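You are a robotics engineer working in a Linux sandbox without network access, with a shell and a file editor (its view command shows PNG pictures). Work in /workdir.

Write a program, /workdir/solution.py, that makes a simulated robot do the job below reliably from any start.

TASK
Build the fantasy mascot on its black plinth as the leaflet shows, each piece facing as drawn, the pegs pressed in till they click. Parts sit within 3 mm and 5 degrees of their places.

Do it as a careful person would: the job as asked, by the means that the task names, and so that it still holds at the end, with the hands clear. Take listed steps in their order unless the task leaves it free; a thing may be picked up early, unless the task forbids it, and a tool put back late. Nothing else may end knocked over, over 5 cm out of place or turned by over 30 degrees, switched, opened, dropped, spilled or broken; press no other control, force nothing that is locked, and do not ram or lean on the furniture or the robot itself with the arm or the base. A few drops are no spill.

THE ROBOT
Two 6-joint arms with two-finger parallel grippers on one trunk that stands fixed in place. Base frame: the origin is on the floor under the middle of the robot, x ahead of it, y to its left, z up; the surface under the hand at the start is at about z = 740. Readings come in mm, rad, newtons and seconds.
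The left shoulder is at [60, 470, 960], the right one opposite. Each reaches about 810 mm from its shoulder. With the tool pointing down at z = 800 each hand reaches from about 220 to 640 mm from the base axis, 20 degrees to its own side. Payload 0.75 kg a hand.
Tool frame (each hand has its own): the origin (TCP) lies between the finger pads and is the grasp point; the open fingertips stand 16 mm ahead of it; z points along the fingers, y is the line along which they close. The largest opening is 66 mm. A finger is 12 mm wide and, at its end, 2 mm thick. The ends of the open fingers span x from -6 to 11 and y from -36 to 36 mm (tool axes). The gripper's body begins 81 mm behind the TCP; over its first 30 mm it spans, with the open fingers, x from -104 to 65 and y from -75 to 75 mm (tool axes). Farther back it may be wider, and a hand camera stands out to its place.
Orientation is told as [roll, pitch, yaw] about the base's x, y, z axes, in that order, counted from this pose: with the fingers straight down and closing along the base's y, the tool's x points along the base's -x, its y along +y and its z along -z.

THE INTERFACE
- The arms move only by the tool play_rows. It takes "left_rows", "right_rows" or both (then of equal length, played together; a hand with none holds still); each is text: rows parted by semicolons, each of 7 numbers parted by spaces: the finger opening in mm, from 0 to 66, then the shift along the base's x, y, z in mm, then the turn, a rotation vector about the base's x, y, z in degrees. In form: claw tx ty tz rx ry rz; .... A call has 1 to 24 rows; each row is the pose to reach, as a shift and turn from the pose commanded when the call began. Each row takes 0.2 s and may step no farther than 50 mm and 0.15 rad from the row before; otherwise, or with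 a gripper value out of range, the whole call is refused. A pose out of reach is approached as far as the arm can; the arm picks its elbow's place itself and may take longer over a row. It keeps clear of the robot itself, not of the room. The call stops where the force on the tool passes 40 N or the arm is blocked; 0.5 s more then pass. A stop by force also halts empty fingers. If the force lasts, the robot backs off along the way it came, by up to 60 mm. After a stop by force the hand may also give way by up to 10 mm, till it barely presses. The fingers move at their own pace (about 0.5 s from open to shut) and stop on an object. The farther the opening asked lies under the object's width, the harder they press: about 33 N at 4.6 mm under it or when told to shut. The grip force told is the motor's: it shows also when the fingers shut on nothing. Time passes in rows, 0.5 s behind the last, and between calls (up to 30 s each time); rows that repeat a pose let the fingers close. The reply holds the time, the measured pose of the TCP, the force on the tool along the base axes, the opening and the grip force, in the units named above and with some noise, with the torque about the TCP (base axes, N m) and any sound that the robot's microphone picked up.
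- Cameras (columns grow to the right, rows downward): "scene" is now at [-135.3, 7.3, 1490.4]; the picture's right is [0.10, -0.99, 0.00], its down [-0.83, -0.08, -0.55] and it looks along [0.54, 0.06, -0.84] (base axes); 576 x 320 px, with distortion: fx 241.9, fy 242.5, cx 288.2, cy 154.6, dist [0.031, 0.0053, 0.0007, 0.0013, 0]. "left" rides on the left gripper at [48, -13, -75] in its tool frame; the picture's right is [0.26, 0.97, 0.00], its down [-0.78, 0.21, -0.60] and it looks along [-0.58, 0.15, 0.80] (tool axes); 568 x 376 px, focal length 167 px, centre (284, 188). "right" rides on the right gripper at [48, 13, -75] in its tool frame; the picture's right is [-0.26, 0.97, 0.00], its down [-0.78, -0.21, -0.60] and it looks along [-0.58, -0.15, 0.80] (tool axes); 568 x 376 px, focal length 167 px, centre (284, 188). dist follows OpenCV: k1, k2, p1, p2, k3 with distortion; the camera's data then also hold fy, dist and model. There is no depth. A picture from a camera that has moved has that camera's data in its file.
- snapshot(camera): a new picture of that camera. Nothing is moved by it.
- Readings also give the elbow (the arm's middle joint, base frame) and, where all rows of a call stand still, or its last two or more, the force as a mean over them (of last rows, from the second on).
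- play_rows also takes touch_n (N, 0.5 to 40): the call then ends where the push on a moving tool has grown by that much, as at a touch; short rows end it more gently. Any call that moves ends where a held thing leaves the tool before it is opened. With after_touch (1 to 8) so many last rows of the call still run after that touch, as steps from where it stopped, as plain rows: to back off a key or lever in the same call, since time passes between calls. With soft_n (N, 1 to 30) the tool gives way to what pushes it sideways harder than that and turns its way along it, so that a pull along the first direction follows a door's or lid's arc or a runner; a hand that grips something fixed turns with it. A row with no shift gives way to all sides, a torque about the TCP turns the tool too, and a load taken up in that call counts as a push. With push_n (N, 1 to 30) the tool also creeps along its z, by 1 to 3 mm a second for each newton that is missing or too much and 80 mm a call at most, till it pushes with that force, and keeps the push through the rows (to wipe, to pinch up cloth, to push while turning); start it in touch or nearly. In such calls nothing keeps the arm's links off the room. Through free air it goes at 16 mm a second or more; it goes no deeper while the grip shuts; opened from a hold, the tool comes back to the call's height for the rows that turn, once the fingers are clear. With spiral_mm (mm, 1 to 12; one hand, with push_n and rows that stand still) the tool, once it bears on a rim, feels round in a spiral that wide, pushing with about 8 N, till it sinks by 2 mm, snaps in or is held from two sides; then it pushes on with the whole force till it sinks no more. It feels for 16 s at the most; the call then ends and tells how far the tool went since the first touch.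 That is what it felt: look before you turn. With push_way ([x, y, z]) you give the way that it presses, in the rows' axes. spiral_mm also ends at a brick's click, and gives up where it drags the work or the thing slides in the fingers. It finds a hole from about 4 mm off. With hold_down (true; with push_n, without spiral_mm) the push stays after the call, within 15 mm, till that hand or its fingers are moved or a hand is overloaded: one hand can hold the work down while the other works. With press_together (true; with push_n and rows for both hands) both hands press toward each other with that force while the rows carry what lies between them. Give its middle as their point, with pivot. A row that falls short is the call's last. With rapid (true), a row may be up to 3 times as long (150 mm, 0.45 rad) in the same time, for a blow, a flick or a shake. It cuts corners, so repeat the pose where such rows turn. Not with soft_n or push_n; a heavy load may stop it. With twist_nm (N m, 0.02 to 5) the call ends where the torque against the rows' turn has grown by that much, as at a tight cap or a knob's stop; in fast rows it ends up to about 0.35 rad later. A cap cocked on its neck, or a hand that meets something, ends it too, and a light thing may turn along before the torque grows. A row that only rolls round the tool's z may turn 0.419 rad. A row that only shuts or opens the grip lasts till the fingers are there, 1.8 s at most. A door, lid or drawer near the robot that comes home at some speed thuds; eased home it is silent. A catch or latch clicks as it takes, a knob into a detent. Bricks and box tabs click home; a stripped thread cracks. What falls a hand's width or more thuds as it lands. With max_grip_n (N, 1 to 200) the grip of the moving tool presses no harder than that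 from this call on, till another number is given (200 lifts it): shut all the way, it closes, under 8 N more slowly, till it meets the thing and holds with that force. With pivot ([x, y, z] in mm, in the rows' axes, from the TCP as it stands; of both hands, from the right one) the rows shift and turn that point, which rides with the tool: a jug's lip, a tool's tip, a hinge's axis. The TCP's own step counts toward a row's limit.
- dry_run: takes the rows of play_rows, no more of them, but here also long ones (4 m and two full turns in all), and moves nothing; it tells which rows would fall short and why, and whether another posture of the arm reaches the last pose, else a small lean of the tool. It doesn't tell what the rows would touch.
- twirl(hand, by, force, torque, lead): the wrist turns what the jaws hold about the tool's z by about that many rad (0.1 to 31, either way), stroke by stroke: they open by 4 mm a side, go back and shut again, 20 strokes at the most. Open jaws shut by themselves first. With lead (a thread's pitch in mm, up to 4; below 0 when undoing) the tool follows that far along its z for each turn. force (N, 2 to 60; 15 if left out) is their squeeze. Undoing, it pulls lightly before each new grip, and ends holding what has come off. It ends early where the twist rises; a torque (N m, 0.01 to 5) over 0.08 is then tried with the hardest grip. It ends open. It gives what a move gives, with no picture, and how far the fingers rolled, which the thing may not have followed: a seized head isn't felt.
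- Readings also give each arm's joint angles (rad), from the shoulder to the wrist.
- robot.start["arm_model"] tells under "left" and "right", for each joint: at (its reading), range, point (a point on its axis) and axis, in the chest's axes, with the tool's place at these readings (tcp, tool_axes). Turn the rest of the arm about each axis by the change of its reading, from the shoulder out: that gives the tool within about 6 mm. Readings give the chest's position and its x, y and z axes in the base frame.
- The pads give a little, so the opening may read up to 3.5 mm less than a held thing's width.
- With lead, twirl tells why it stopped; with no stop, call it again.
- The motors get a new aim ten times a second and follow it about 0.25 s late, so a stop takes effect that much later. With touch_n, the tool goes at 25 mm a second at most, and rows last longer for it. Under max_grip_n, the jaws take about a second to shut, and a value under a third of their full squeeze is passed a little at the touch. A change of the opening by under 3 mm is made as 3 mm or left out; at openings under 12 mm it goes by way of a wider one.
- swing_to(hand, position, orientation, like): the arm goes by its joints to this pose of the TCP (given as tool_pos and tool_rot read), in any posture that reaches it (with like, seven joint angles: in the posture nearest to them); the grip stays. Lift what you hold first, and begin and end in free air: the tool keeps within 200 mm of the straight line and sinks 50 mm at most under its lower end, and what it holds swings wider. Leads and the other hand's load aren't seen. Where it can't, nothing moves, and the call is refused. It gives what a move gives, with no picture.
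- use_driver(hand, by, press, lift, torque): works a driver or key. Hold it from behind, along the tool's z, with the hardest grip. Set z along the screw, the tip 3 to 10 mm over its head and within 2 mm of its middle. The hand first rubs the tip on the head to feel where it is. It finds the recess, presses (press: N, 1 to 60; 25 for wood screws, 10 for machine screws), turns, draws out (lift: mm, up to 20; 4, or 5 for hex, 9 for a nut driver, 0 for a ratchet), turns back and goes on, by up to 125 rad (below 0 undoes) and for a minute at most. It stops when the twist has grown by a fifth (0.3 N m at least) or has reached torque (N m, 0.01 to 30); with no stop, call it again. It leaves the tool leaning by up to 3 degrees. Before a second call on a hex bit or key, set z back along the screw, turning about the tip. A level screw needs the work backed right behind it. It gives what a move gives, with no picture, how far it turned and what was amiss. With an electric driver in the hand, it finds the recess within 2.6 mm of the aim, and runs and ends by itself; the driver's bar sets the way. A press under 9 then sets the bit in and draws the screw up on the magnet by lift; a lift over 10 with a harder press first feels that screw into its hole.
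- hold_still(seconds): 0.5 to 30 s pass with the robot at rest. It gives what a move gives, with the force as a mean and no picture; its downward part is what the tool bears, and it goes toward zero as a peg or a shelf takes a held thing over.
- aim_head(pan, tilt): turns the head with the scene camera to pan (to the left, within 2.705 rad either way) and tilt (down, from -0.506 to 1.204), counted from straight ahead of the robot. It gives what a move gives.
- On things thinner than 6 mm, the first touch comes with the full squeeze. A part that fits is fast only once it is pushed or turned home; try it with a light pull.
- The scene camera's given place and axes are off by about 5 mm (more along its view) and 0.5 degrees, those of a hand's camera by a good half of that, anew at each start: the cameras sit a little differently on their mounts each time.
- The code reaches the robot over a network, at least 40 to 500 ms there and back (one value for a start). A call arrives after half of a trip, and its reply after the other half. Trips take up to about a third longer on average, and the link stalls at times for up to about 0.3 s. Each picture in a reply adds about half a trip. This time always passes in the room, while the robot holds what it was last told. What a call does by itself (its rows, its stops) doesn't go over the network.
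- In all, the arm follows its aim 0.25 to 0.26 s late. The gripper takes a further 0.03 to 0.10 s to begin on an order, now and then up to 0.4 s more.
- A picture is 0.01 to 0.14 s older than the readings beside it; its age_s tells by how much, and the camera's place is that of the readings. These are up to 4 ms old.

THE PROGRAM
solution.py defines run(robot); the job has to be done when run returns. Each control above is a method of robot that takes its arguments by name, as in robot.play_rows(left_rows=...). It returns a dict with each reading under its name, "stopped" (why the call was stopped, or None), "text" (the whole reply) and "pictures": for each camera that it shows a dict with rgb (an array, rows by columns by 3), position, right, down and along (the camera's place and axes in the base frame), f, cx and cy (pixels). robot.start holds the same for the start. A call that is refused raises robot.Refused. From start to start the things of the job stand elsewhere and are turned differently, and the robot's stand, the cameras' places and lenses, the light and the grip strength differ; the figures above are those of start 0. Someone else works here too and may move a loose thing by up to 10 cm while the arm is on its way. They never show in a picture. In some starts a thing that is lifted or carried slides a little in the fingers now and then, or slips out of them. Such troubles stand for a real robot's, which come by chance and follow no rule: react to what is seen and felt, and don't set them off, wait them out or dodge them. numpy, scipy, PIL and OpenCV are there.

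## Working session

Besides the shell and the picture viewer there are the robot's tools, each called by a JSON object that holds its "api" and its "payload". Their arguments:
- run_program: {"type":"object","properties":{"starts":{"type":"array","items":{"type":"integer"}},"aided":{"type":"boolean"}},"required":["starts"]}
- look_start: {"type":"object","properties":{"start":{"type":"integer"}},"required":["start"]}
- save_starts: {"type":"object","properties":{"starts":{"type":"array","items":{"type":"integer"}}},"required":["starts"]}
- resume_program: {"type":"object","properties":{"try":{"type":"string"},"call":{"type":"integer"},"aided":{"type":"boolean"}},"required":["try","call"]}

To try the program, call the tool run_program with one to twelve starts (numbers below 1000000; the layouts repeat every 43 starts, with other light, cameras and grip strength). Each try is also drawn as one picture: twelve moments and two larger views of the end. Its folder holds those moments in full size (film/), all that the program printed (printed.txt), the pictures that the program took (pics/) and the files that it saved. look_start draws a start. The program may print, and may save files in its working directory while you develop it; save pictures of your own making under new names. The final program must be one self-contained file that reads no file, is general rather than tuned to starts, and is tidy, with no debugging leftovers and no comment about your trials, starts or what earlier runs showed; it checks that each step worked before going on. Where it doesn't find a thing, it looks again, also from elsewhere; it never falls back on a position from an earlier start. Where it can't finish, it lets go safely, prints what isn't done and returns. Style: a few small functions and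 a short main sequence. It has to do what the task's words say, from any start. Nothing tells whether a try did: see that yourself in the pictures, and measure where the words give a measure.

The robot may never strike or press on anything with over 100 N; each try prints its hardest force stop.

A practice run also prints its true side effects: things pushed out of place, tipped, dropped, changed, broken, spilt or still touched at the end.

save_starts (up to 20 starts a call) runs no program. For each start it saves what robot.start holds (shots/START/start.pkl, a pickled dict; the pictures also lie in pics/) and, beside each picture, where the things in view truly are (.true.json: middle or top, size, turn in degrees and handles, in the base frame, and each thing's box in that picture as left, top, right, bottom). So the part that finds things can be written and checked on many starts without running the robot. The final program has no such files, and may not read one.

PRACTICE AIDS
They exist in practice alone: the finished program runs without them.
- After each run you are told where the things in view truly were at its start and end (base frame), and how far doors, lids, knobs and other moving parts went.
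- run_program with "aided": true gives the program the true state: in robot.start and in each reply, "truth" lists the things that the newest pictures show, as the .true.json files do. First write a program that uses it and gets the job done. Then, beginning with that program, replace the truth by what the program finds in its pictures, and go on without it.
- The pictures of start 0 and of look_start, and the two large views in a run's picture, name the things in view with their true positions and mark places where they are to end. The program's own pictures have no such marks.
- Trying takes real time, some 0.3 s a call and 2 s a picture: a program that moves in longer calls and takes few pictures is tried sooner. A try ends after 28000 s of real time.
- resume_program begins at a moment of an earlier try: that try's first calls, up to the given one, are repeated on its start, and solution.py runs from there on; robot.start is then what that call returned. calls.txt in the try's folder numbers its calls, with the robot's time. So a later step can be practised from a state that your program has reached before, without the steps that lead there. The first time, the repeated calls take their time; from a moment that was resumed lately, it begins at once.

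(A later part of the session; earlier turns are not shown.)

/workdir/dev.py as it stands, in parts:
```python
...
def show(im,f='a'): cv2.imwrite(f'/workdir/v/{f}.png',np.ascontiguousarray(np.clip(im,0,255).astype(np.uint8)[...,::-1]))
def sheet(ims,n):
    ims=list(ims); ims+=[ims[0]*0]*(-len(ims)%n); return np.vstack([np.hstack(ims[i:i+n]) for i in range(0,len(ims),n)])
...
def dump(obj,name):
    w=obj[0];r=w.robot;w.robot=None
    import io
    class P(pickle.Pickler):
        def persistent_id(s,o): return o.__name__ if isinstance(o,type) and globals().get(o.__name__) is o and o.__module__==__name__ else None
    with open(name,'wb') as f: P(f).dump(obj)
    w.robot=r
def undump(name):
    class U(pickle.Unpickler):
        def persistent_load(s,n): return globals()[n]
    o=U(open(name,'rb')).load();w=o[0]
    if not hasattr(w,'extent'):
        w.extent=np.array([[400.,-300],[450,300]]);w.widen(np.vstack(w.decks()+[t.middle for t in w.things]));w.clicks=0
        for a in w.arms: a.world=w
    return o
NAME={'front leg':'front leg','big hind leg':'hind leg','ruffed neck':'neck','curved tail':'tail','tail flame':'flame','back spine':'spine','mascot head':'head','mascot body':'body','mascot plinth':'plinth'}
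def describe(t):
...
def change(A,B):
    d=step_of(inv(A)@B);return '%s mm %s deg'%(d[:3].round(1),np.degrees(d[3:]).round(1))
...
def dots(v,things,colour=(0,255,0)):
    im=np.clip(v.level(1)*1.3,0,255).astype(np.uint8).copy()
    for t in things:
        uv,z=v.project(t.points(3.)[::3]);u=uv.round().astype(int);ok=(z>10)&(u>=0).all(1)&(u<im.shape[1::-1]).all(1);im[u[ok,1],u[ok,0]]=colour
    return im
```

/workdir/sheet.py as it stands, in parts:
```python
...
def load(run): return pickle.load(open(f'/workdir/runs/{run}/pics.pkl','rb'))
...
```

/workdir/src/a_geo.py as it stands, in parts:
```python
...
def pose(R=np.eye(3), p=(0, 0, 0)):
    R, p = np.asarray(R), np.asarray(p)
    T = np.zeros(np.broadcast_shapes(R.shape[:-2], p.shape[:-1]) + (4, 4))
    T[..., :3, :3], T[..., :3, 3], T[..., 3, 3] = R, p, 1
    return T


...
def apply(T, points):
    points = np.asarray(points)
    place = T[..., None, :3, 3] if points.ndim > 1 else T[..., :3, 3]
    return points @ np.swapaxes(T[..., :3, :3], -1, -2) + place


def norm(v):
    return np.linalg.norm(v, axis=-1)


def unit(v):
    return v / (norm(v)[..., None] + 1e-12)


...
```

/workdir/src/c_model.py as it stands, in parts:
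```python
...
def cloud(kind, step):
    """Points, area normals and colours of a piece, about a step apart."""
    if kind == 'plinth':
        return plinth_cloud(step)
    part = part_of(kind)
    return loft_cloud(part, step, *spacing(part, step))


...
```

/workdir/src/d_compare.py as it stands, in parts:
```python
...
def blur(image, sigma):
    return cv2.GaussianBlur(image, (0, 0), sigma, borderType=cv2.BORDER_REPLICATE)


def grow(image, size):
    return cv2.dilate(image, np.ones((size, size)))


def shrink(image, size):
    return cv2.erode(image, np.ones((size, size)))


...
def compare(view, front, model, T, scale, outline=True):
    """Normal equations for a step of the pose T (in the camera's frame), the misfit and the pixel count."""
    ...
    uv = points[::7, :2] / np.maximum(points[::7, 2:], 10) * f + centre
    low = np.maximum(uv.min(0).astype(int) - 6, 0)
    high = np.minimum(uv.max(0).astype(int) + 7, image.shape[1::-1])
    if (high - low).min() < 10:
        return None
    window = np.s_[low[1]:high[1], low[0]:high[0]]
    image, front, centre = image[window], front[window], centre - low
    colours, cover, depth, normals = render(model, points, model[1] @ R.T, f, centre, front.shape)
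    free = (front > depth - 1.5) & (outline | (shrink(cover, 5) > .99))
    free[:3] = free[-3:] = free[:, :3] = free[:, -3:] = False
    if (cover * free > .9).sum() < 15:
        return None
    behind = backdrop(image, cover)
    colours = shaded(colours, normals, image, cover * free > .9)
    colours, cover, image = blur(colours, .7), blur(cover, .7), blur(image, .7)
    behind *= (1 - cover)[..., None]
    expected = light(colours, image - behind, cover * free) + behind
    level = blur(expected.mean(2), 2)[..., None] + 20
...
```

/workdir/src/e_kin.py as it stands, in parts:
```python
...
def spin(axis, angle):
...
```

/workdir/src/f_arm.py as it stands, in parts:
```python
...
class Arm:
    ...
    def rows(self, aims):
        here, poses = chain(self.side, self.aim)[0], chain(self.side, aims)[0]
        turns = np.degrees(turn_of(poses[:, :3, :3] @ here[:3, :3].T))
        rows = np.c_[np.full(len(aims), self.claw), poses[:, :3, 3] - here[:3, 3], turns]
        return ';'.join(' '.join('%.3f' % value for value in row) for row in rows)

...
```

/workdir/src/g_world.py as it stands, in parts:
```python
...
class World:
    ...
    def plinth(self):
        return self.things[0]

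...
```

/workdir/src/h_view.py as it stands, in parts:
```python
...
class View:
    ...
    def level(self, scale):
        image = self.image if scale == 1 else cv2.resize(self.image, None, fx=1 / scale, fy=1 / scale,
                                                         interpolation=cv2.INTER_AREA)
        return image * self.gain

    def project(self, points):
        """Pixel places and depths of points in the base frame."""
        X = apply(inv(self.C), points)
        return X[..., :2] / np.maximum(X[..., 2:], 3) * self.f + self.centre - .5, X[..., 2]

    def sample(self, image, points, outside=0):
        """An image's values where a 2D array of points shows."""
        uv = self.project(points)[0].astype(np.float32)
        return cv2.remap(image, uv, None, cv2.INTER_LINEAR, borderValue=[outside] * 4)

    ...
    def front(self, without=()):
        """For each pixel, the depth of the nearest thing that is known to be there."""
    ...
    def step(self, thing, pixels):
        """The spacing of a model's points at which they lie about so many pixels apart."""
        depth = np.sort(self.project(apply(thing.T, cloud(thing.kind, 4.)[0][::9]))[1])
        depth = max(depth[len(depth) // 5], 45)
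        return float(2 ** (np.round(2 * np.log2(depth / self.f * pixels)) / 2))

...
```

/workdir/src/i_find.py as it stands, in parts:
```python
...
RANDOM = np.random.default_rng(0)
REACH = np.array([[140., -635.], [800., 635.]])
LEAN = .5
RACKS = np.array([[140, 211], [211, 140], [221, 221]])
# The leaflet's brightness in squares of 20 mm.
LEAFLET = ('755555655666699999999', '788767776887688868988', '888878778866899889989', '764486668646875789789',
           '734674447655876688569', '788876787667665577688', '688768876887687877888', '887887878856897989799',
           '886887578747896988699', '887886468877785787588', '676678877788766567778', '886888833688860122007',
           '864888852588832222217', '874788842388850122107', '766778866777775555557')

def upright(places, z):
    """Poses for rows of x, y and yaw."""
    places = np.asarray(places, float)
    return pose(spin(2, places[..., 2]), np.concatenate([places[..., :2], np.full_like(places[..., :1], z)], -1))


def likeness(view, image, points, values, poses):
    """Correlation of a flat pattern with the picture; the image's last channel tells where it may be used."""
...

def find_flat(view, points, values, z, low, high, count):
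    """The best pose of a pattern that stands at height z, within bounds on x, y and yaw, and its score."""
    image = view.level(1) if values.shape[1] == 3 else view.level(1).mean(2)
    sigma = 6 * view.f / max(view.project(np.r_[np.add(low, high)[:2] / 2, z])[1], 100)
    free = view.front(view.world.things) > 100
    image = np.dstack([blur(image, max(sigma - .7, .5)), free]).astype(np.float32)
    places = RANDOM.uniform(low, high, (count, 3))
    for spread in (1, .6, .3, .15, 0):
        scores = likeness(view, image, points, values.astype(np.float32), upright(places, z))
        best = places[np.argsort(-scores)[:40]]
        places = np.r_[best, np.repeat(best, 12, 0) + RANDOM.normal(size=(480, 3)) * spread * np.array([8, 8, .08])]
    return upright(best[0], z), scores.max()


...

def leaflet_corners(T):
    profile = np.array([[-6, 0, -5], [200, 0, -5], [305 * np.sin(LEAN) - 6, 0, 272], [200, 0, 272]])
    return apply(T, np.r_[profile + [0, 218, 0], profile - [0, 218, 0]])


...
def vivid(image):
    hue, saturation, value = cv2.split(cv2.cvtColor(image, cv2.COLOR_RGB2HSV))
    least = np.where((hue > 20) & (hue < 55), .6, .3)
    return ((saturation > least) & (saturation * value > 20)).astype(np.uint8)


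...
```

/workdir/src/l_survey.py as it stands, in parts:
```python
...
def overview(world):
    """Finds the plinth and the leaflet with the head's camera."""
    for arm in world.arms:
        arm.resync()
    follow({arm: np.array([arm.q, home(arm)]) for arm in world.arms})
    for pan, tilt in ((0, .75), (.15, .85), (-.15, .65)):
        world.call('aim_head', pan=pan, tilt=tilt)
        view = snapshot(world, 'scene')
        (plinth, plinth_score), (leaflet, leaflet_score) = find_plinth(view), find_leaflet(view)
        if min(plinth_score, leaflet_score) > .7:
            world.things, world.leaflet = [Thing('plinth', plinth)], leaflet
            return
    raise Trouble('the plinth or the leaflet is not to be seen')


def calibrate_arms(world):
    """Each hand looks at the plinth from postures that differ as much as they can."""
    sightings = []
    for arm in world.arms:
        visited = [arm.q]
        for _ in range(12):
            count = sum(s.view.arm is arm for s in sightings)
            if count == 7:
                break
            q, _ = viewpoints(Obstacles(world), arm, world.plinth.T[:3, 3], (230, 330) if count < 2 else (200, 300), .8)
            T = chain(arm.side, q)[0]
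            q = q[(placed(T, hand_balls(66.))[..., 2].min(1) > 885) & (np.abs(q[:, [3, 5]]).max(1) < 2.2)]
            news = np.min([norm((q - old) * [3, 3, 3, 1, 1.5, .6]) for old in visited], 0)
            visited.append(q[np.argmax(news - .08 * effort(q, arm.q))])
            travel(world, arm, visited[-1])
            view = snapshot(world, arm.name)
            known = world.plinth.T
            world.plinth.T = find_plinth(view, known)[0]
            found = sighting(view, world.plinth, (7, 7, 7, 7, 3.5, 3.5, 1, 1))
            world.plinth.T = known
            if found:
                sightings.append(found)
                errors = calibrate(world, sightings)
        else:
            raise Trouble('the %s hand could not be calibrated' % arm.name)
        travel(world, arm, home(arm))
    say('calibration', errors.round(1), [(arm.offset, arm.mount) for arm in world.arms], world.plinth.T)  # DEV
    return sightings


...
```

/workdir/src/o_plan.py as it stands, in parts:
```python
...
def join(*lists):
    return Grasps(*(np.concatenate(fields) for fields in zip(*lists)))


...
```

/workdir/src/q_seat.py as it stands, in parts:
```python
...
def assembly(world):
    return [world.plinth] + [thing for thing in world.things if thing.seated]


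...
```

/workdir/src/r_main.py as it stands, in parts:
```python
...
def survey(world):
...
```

View /workdir/v/a.png

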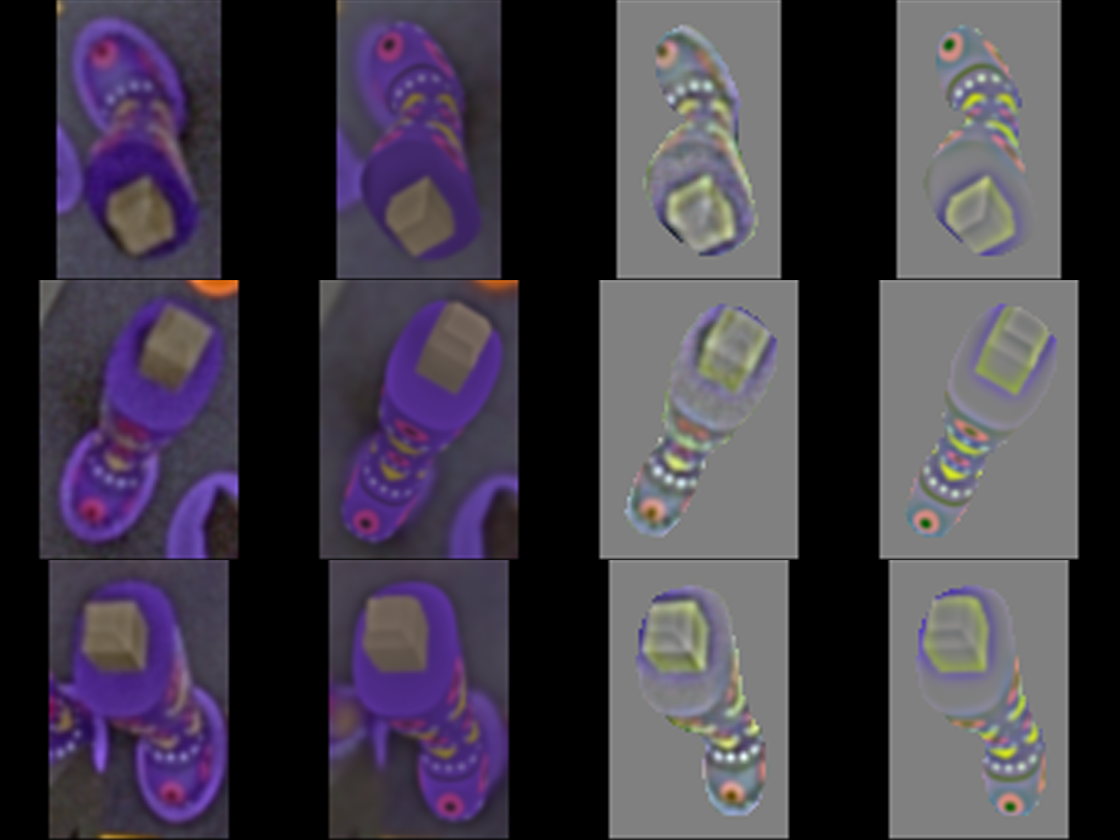

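```bash
cd /workdir; python3 - <<'E'
import re
p='src/d_compare.py';s=open(p).read()
s=s.replace("""    free = (front > depth - 1.5) & (outline | (shrink(cover, 5) > .99))
""","""    gaudy = grow(vivid(image) * (front < 1e4) * (cover < .3), 5) > 0
    free = (front > depth - 1.5) & (outline & ~gaudy | (shrink(cover, 3 if outline else 5) > .99))
""")
open(p,'w').write(s)
E
cat > t.py <<'E'
from dev import *
for n in (204,215,226,379):
    w,M,V=undump('runs/036_start19/trouble_%d.pkl'%n);v=V[-1]
    t=[t for t in w.things if t.seated and t.kind=='front leg'][-1 if n<300 else 0]
    if n==379: t=min([t for t in w.things if t.seated and t.kind=='front leg'],key=lambda t:apply(inv(w.plinth.T),t.middle)[1])
    T0=t.T
    for g in (3,2,1.4,1.4,1,1,.7,.7):
        r=fit([[t]],[v],[(2,.04)],(g,),(.3,.001));print(n,g,r.misfit,r.pixels,change(T0,t.T))
w,M,V=undump('runs/036_start19/trouble_412.pkl');print([(v.call,v.arm.name) for v in V])
E
python3 t.py
```

```text
204 3 [0.076] [35.] [ 0.4  0.2 -0.2] mm [ 0.4  0.2 -0.2] deg
204 2 [0.17] [98.] [-0.1  0.5 -0.5] mm [ 0.4  0.8 -0.9] deg
204 1.4 [0.274] [266.] [-0.6 -0.5 -0.8] mm [-0.7  1.1 -1.2] deg
204 1.4 [0.26] [274.] [-0.6 -1.  -0.8] mm [-1.1  1.1 -1.7] deg
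204 1 [0.406] [1376.] [-0.2 -0.3 -0.7] mm [-0.5  0.4 -0.9] deg
204 1 [0.304] [1361.] [-0.2 -0.3 -0.7] mm [-0.5  0.3 -0.8] deg
204 0.7 [0.291] [1359.] [-0.2 -0.2 -0.7] mm [-0.4  0.3 -0.7] deg
204 0.7 [0.29] [1366.] [-0.2 -0.2 -0.6] mm [-0.5  0.2 -0.6] deg
215 3 [0.089] [29.] [ 0.6 -0.1 -0.2] mm [-0.  -0.3 -0. ] deg
215 2 [0.152] [80.] [ 1.9  0.1 -0.4] mm [ 0.3 -1.1 -0.1] deg
215 1.4 [0.193] [234.] [ 1.9  1.4 -0.6] mm [ 1.3 -0.8 -1. ] deg
215 1.4 [0.177] [253.] [ 1.7  1.2 -0.2] mm [ 1.1 -0.7 -2. ] deg
215 1 [0.314] [1406.] [1.2 0.6 1. ] mm [ 0.6 -0.6 -2.6] deg
215 1 [0.279] [1457.] [1.1 0.7 1.2] mm [ 0.8 -0.5 -2.5] deg
215 0.7 [0.269] [1490.] [1.1 0.8 1.3] mm [ 0.8 -0.5 -2.3] deg
215 0.7 [0.264] [1464.] [1.1 0.8 1.2] mm [ 0.8 -0.4 -2.2] deg
226 3 [0.06] [24.] [0.3 0.3 0.1] mm [ 0.1  0.4 -0.2] deg
226 2 [0.106] [226.] [ 0.2  0.7 -1.1] mm [0.2 0.7 0.1] deg
226 1.4 [0.095] [217.] [ 0.4  0.9 -2.5] mm [0.  0.9 0.3] deg
226 1.4 [0.091] [197.] [ 0.5  1.  -2.8] mm [0.  0.9 0.6] deg
226 1 [0.271] [1139.] [ 0.8  0.6 -2. ] mm [ 0.   0.2 -0.2] deg
226 1 [0.222] [1142.] [ 0.7  0.5 -1.3] mm [ 0.1  0.2 -0.3] deg
226 0.7 [0.216] [1180.] [ 0.7  0.5 -1.3] mm [ 0.2  0.2 -0.2] deg
226 0.7 [0.216] [1194.] [ 0.7  0.5 -1.1] mm [ 0.2  0.1 -0.2] deg
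379 3 [0.09] [42.] [ 0.4  0.7 -0.4] mm [ 1.  -0.7 -0. ] deg
379 2 [0.144] [277.] [ 0.7 -0.1 -2. ] mm [-0.2 -0.6 -0.3] deg
379 1.4 [0.085] [240.] [ 0.8 -0.4 -2. ] mm [-0.6 -0.8 -0.4] deg
379 1.4 [0.083] [242.] [ 0.9 -0.6 -2.1] mm [-0.8 -0.8 -0.4] deg
379 1 [0.191] [1348.] [ 0.7 -0.7 -2.2] mm [-0.7 -0.6 -0.8] deg
379 1 [0.186] [1375.] [ 0.8 -0.6 -2.3] mm [-0.7 -0.7 -0.7] deg
379 0.7 [0.184] [1367.] [ 0.8 -0.7 -2.3] mm [-0.8 -0.7 -0.8] deg
379 0.7 [0.185] [1372.] [ 0.8 -0.7 -2.3] mm [-0.7 -0.7 -0.8] deg
[(363, 'right'), (374, 'left'), (375, 'right'), (379, 'right'), (384, 'left'), (386, 'left'), (388, 'left'), (390, 'right'), (397, 'right'), (399, 'right'), (403, 'left'), (405, 'left'), (409, 'left'), (412, 'left')]
```

```bash
cd /workdir; cat > t.py <<'E'
from dev import *
w,M,V=undump('runs/036_start19/trouble_379.pkl')
w2,M,V=undump('runs/036_start19/trouble_412.pkl')
V=[v for v in V if v.call in(384,386,388)]
for v in V: v.world=w
for t in assembly(w): print(t.kind,change(w.plinth.T,t.T))
leg=min([t for t in w.things if t.seated and t.kind=='front leg'],key=lambda t:apply(inv(w.plinth.T),t.middle)[1]);leg.seated=False
things=assembly(w)
r=fit([things],V,[(4,.03)],(3,2,1.4,1.4,1,1,.7),(1.2,.004),[v.front(things) for v in V]);print(r.misfit,r.pixels)
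for v in V:
  for t in things:
    o=compare(v,v.front(things),cloud(t.kind,v.step(t,.65)),inv(v.C)@t.T,1,t.kind!='plinth')
    print(v.call,t.kind,o and np.round(o[2:],2))
show(sheet([dots(v,things) for v in V],2))
E
python3 t.py
```

```text
plinth [0. 0. 0.] mm [0. 0. 0.] deg
hind leg [42.4 17.6 -2.2] mm [-0.3 -0.  -0.1] deg
front leg [-44.   16.   -1.2] mm [ 0.2 -0.  -0.2] deg
front leg [-43.7 -17.    1. ] mm [ 0.4 -0.1  1.2] deg
[0.725] [22974.]
384 plinth [   0.7 4649. ]
384 hind leg [  0.28 692.  ]
384 front leg [  0.45 861.  ]
386 plinth [   1.02 6302.  ]
386 hind leg [   0.56 2855.  ]
386 front leg [  0.4 909. ]
388 plinth [   0.88 8413.  ]
388 hind leg [  0.27 787.  ]
388 front leg [  0.48 417.  ]
```

View /workdir/v/a.png

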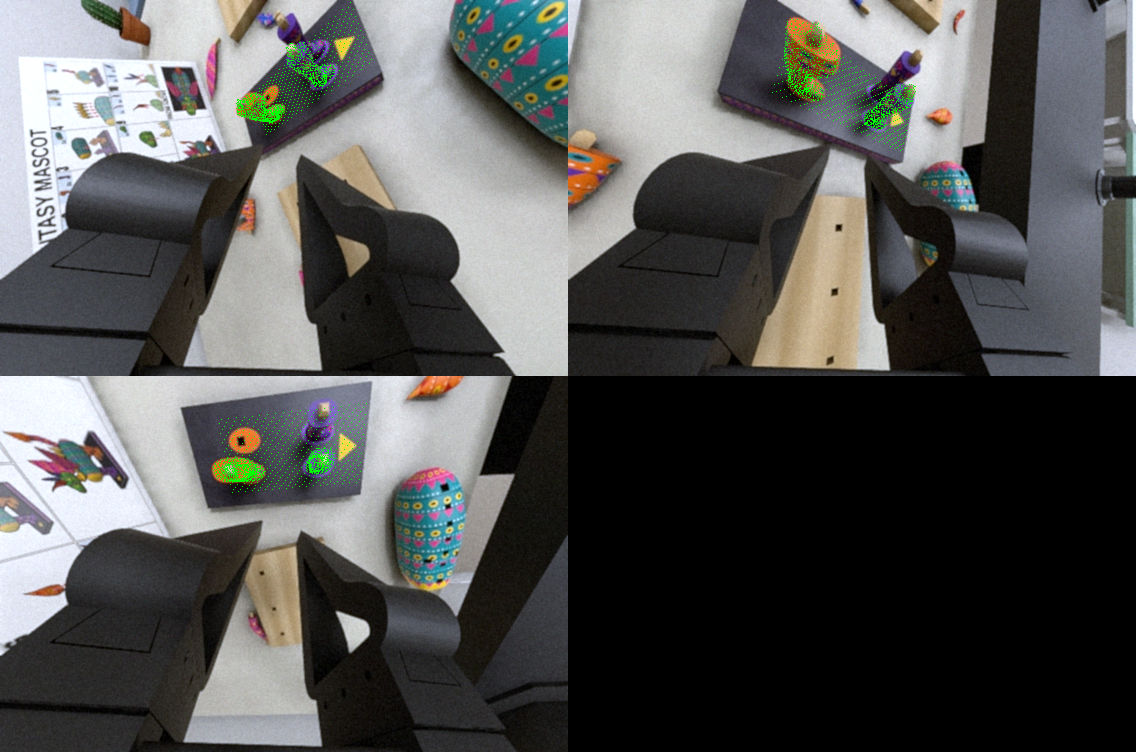

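```bash
cd /workdir; cat > t.py <<'E'
from dev import *
w,out=undump('runs/038_start0/leaf.pkl')
s=2.
U,Lf=np.mgrid[320:-20:-1/s,230:-230:-1/s]
P=apply(w.leaflet,np.dstack([U*np.sin(LEAN),Lf,U*np.cos(LEAN)]))
sift=cv2.SIFT_create();F=[]
for up,left,v in out:
    uv,z=v.project(P);a=cv2.remap(v.level(1),uv.astype(np.float32),None,cv2.INTER_CUBIC);free=(v.sample(shrink(v.front(),15),P)>z-40)&(z<230)&(z>20)
    k,d=sift.detectAndCompute(np.clip(a.mean(2),0,255).astype(np.uint8),free.astype(np.uint8))
    if d is None: continue
    pts=np.array([P[int(p.pt[1]),int(p.pt[0])] for p in k]);F.append((v.C[:3,3],pts,d))
X=[]
for i in range(len(F)):
  for j in range(i):
    for m,n in cv2.BFMatcher().knnMatch(F[i][2],F[j][2],k=2):
        if m.distance<.7*n.distance:
            a,b=F[i][0],F[j][0];u,v=unit(F[i][1][m.queryIdx]-a),unit(F[j][1][m.trainIdx]-b)
            if u@v>.93: continue
            t=np.linalg.lstsq(np.c_[u,-v],b-a,rcond=None)[0];p,q=a+t[0]*u,b+t[1]*v
            if norm(p-q)<2.5: X.append((p+q)/2)
X=apply(inv(w.leaflet),np.array(X));print(len(X))
r=least_squares(lambda p:X[:,0]-p[0]-p[1]*X[:,1]-np.tan(p[2])*X[:,2],[0,0,.5],loss='cauchy');print(r.x,np.median(np.abs(r.fun)),X.min(0),X.max(0))
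E
python3 t.py; python3 - <<'E'
import json,glob
for f in sorted(glob.glob('/workdir/shots/0/**/*.true.json',recursive=True))[:1]:
    d=json.load(open(f));print(f,type(d));print([ (t.get('name')) for t in (d if isinstance(d,list) else d.get('things',[]))])
E
```

```text
1886
[-20.884  -0.028   0.513] 1.1100968847017256 [-254.182 -210.016   -1.724] [342.668 208.126 257.663]
/workdir/shots/0/pics/000_left.true.json <class 'dict'>
['mascot plinth', 'mascot body', 'front leg', 'front leg', 'big hind leg', 'big hind leg', 'back spine', 'back spine', 'back spine', 'back spine', 'back spine', 'ruffed neck', 'curved tail', 'left wing', 'right wing', 'mascot head']
```

```bash
cd /workdir; cat > leaf.py <<'E'
from dev import *
def plane(T,views):
    s=1.5;U,Lf=np.mgrid[320:-20:-1/s,230:-230:-1/s]
    P=apply(T,np.dstack([U*np.sin(LEAN),Lf,U*np.cos(LEAN)]));sift=cv2.SIFT_create();F=[]
    for v in views:
        uv,z=v.project(P);a=cv2.remap(v.level(1),uv.astype(np.float32),None,cv2.INTER_CUBIC);free=(v.sample(shrink(v.front(v.world.things),9),P)>z-40)&(z<400)&(z>20)
        if free.mean()<.1: continue
        k,d=sift.detectAndCompute(np.clip(a.mean(2),0,255).astype(np.uint8),free.astype(np.uint8))
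        if d is not None and len(k)>5: F.append((v.C[:3,3],np.array([P[int(p.pt[1]),int(p.pt[0])] for p in k]),d))
    X=[]
    for i in range(len(F)):
      for j in range(i):
        for m,n in cv2.BFMatcher().knnMatch(F[i][2],F[j][2],k=2):
            if m.distance<.7*n.distance:
                a,b=F[i][0],F[j][0];u,v=unit(F[i][1][m.queryIdx]-a),unit(F[j][1][m.trainIdx]-b)
                if u@v>.95: continue
                t=np.linalg.lstsq(np.c_[u,-v],b-a,rcond=None)[0];p,q=a+t[0]*u,b+t[1]*v
                if norm(p-q)<3: X.append((p+q)/2)
    X=apply(inv(T),np.array(X));X=X[(np.abs(X[:,0]-np.tan(.5)*X[:,2])<60)&(X[:,2]>15)]
    r=least_squares(lambda p:X[:,0]-p[0]-p[1]*X[:,1]-np.tan(.513)*X[:,2],[-10,0],loss='cauchy');return len(X),r.x,np.median(np.abs(r.fun)).round(1)
if __name__=='__main__':
  for f in sorted(glob.glob('runs/01[67]_*/survey.pkl')):
    o=undump(f);w=o[0];V=[v for v in o[2] if v.arm]+[s.view for s in o[1]]
    print(f,w.leaflet[:2,3].round(),np.arctan2(w.leaflet[1,0],w.leaflet[0,0]).round(3),w.plinth.T[:2,3].round(),plane(w.leaflet,V))
E
python3 leaf.py
```

```text
runs/016_start39/survey.pkl [555. -23.] 0.014 [361. -24.] (1234, array([-3.604,  0.026]), np.float64(0.9))
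runs/016_start8/survey.pkl [558. -98.] -0.002 [369. -82.] (2449, array([8.114, 0.032]), np.float64(2.0))
runs/017_start17/survey.pkl [693. 146.] 0.061 [456.  61.] (3152, array([-3.349,  0.013]), np.float64(0.8))
runs/017_start19/survey.pkl [658. -40.] 0.089 [461.  19.] (1117, array([5.918, 0.01 ]), np.float64(2.0))
runs/017_start29/survey.pkl [651. -58.] 0.019 [464. -76.] (3172, array([1.712, 0.02 ]), np.float64(0.8))
runs/017_start32/survey.pkl [679. -41.] 0.016 [515.  27.] (3927, array([-8.594,  0.015]), np.float64(1.6))
runs/017_start5/survey.pkl [735. -45.] 0.048 [492.  -4.] (1547, array([ 7.824, -0.016]), np.float64(1.0))
runs/017_start9/survey.pkl [593. -16.] 0.014 [385. -15.] (1950, array([19.405,  0.02 ]), np.float64(0.8))
```

```bash
cd /workdir; python3 - <<'E'
p='src/i_find.py';s=open(p).read()
a=s.index('def find_flat');b=s.index('def leaflet_corners')
s=s[:a]+'''def find_flat(views, points, values, z, low, high, count):
    """The best pose of a pattern that stands at height z, within bounds on x, y and yaw, and its score."""
    images, middle = [], apply(upright(np.add(low, high) / 2, z), points.mean(0))
    for view in views:
        image = view.level(1) if values.shape[1] == 3 else view.level(1).mean(2)
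        sigma = 6 * view.f / max(view.project(middle)[1], 100)
        images.append(np.dstack([blur(image, max(sigma - .7, .5)), view.front(view.world.things) > 100]).astype(np.float32))
    places = RANDOM.uniform(low, high, (count, 3))
    for spread in (1, .6, .3, .15, 0):
        scores = np.mean([likeness(view, image, points, values.astype(np.float32), upright(places, z))
                          for view, image in zip(views, images)], 0)
        best = places[np.argsort(-scores)[:40]]
        places = np.r_[best, np.repeat(best, 12, 0) + RANDOM.normal(size=(480, 3)) * spread * np.array([8, 8, .08])]
    return upright(best[0], z), scores.max()


def bounds(near, mm, rad):
    """Bounds on x, y and yaw round a pose, and how many places to try within them."""
    place = np.r_[near[:2, 3], np.arctan2(near[1, 0], near[0, 0])]
    return place - [mm, mm, rad], place + [mm, mm, rad], 800


def find_plinth(views, near=None):
    points, _, colours = cloud('plinth', 9.)
    within = ([*REACH[0], -np.pi], [*REACH[1], np.pi], 40000) if near is None else bounds(near, 60, .2)
    return find_flat(views, points, colours, DECK, *within)


def find_leaflet(views, near=None):
    """The pose of the leaflet's lower edge, with x leading away from its face."""
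    up, left = np.mgrid[290:0:-20, 200:-201:-20].reshape(2, -1)
    points = np.c_[up * np.sin(LEAN), left, up * np.cos(LEAN)]
    values = 25. * np.array([list(row) for row in LEAFLET], int).reshape(-1, 1)
    within = ([400, -500, -.5], [1000, 500, .5], 20000) if near is None else bounds(near, 30, .06)
    return find_flat(views, points, values, TABLE + 2, *within)


'''+s[b:]
s=s.replace('LEAN = .5\n','LEAN = .513\n')
open(p,'w').write(s)
p='src/l_survey.py';s=open(p).read()
s=s.replace('find_plinth(view), find_leaflet(view)','find_plinth([view]), find_leaflet([view])').replace('find_plinth(view, known)','find_plinth([view], known)')
open(p,'w').write(s)
E
cat > t.py <<'E'
from leaf import *
for f in sorted(glob.glob('runs/01[67]_*/survey.pkl')):
    o=undump(f);w=o[0];V=[v for v in o[2] if v.arm]+[s.view for s in o[1]]
    mid=apply(w.leaflet,np.array([70.,0,125]));A=[v for v in V if abs(v.project(mid)[0]-[284,110]).max()<200 and v.project(mid)[1]>80];t0=time.time()
    T,sc=find_leaflet(A,w.leaflet)
    print(f,len(A),round(sc,2),round(time.time()-t0,1),change(w.leaflet,T),np.arctan2(T[1,0],T[0,0]).round(3),plane(T,V))
E
python3 t.py
```

```text
runs/016_start39/survey.pkl 15 0.7 1.1 [ 0.1 -3.3  0. ] mm [ 0.   0.  -1.2] deg -0.008 (1250, array([-3.677,  0.003]), np.float64(0.9))
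runs/016_start8/survey.pkl 11 0.67 0.6 [10.6  8.4  0. ] mm [0.  0.  0.1] deg -0.001 (2274, array([-1.999,  0.034]), np.float64(2.0))
runs/017_start17/survey.pkl 16 0.59 0.9 [6.9 0.5 0. ] mm [ 0.   0.  -1.2] deg 0.039 (3041, array([-10.279,  -0.008]), np.float64(0.8))
runs/017_start19/survey.pkl 15 0.64 0.8 [ 5.4 -3.9  0. ] mm [ 0.   0.  -0.4] deg 0.082 (1062, array([0.791, 0.003]), np.float64(2.0))
runs/017_start29/survey.pkl 13 0.67 0.6 [  8.9 -12.9   0. ] mm [ 0.   0.  -1.9] deg -0.013 (2831, array([-7.504, -0.012]), np.float64(0.8))
runs/017_start32/survey.pkl 15 0.66 0.8 [-11.6  10.3   0. ] mm [ 0.   0.  -0.7] deg 0.005 (4206, array([3.181, 0.004]), np.float64(1.6))
runs/017_start5/survey.pkl 15 0.65 0.8 [ 7.9 -0.8  0. ] mm [0. 0. 1.] deg 0.065 (1475, array([-0.063,  0.001]), np.float64(1.0))
runs/017_start9/survey.pkl 14 0.68 0.8 [17.8 -5.8  0. ] mm [ 0.   0.  -0.7] deg 0.003 (1925, array([1.789, 0.007]), np.float64(0.7))
```

```bash
cd /workdir; cat > t.py <<'E'
from leaf import *
ims=[];s=1.
U,Lf=np.mgrid[320:-20:-1/s,240:-240:-1/s]
for f in ['017_start17','017_start29','016_start39','017_start9']:
    o=undump('runs/%s/survey.pkl'%f);w=o[0];V=[v for v in o[2] if v.arm]+[s.view for s in o[1]]
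    T=w.leaflet;d=plane(T,V)[1];T=T@pose(spin(2,-d[1]),[d[0],0,0])
    P=apply(T,np.dstack([U*np.sin(LEAN),Lf,U*np.cos(LEAN)]));st=[]
    for v in V:
        uv,z=v.project(P);a=v.sample(v.level(1).mean(2),P);free=(v.sample(shrink(v.front(w.things),9),P)>z-40)&(z<400)&(z>20)
        if free.mean()>.1: st.append(np.where(free,a,np.nan))
    ims.append(np.nan_to_num(np.nanmedian(st,0)))
pickle.dump(ims,open('v/leaf.pkl','wb'))
show(np.dstack([sheet(ims,2)]*3)*1.1)
E
python3 t.py 2>&1 | grep -v Warn | tail -3
```

```text
  ims.append(np.nan_to_num(np.nanmedian(st,0)))
```

View /workdir/v/a.png

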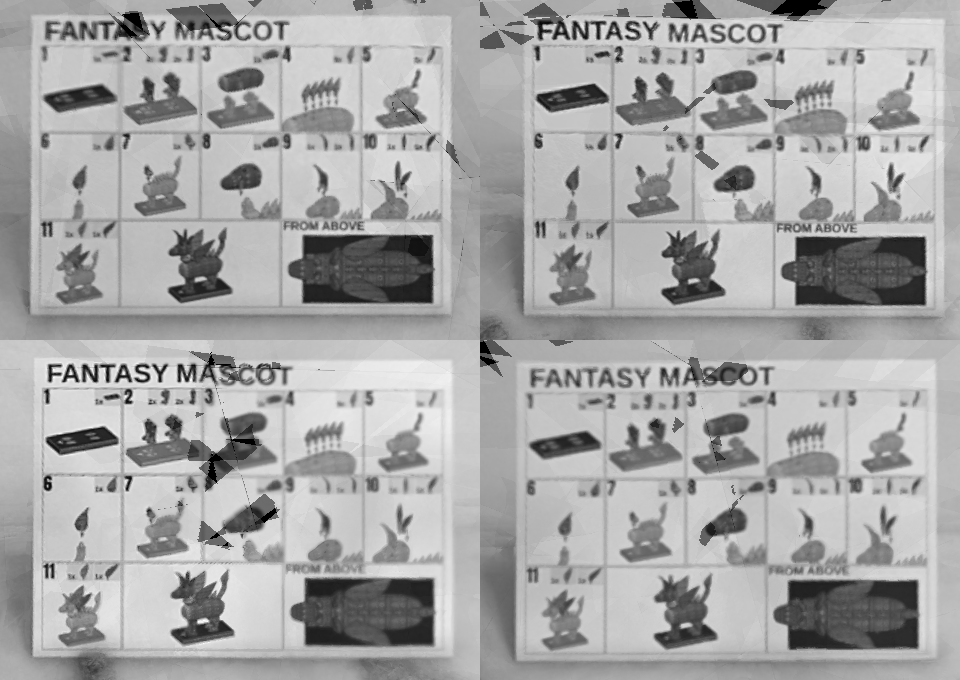

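```bash
cd /workdir; cat > t.py <<'E'
from dev import *
ims=pickle.load(open('v/leaf.pkl','rb'));ref=ims[0].astype(np.float32);st=[ref]
for im in ims[1:]:
    M=np.eye(2,3,dtype=np.float32);c=cv2.matchTemplate(im.astype(np.float32),ref[60:300,50:430],cv2.TM_CCOEFF_NORMED);y,x=np.unravel_index(c.argmax(),c.shape);M[:,2]=x-50,y-60
    st.append(cv2.warpAffine(im.astype(np.float32),M,(480,340),flags=cv2.WARP_INVERSE_MAP)*np.median(ref[60:300,50:430])/np.median(im[60:300,50:430]));print(M[:,2])
m=blur(np.median(st,0).astype(np.float32),6);up,left=np.mgrid[290:0:-20,200:-201:-20]
t=m[(320-up-2),240-left];t=np.clip(np.round((t-t.min())/np.ptp(t)*9.4),0,9).astype(int);rows=[''.join(map(str,r)) for r in t]
s=open('src/i_find.py').read();a=s.index('LEAFLET = (');b=s.index('def upright')
s=s[:a]+'LEAFLET = ('+',\n           '.join(', '.join(repr(r) for r in rows[i:i+4]) for i in range(0,15,4))+')\n\n\n'+s[b:]
open('src/i_find.py','w').write(s)
E
python3 t.py; cat > t.py <<'E'
from leaf import *
for f in sorted(glob.glob('runs/01[67]_*/survey.pkl')):
    o=undump(f);w=o[0];V=[v for v in o[2] if v.arm]+[s.view for s in o[1]]
    mid=apply(w.leaflet,np.array([70.,0,125]));A=[v for v in V if abs(v.project(mid)[0]-[284,110]).max()<200 and v.project(mid)[1]>80];t0=time.time()
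    T,sc=find_leaflet(A,w.leaflet)
    S=[v for v in o[4] if not v.arm]
    print(f,len(A),round(sc,2),plane(T,V),[(change(T,r[0]),round(r[1],2)) for r in [find_leaflet([v]) for v in S[:1]]])
E
python3 t.py
```

```text
[13.  2.]
[2. 3.]
[5. 6.]
runs/016_start39/survey.pkl 15 0.7 (1283, array([-0.565,  0.003]), np.float64(0.9)) [('[0.8 2.9 0. ] mm [0.  0.  1.8] deg', np.float32(0.94))]
runs/016_start8/survey.pkl 11 0.67 (2274, array([-0.374,  0.033]), np.float64(1.9)) [('[-9.7 -8.8  0. ] mm [0.  0.  0.4] deg', np.float32(0.94))]
runs/017_start17/survey.pkl 16 0.6 (3060, array([-6.207,  0.013]), np.float64(0.8)) [('[-4.4  0.3  0. ] mm [0.  0.  0.4] deg', np.float32(0.96))]
runs/017_start19/survey.pkl 15 0.63 (1202, array([4.633, 0.011]), np.float64(2.0)) [('[-3.2  2.2  0. ] mm [0.  0.  0.8] deg', np.float32(0.94))]
runs/017_start29/survey.pkl 13 0.68 (2680, array([-4.557, -0.001]), np.float64(0.8)) [('[-9.2 13.4  0. ] mm [0.  0.  1.2] deg', np.float32(0.97))]
runs/017_start32/survey.pkl 15 0.66 (4357, array([5.112, 0.005]), np.float64(1.6)) [('[ 12.1 -10.2   0. ] mm [0.  0.  0.7] deg', np.float32(0.96))]
runs/017_start5/survey.pkl 15 0.65 (1393, array([ 2.116, -0.001]), np.float64(1.0)) [('[-7.4  0.5  0. ] mm [ 0.   0.  -0.6] deg', np.float32(0.96))]
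runs/017_start9/survey.pkl 14 0.68 (2019, array([5.11 , 0.017]), np.float64(0.7)) [('[-16.5   6.2   0. ] mm [0.  0.  0.6] deg', np.float32(0.96))]
```

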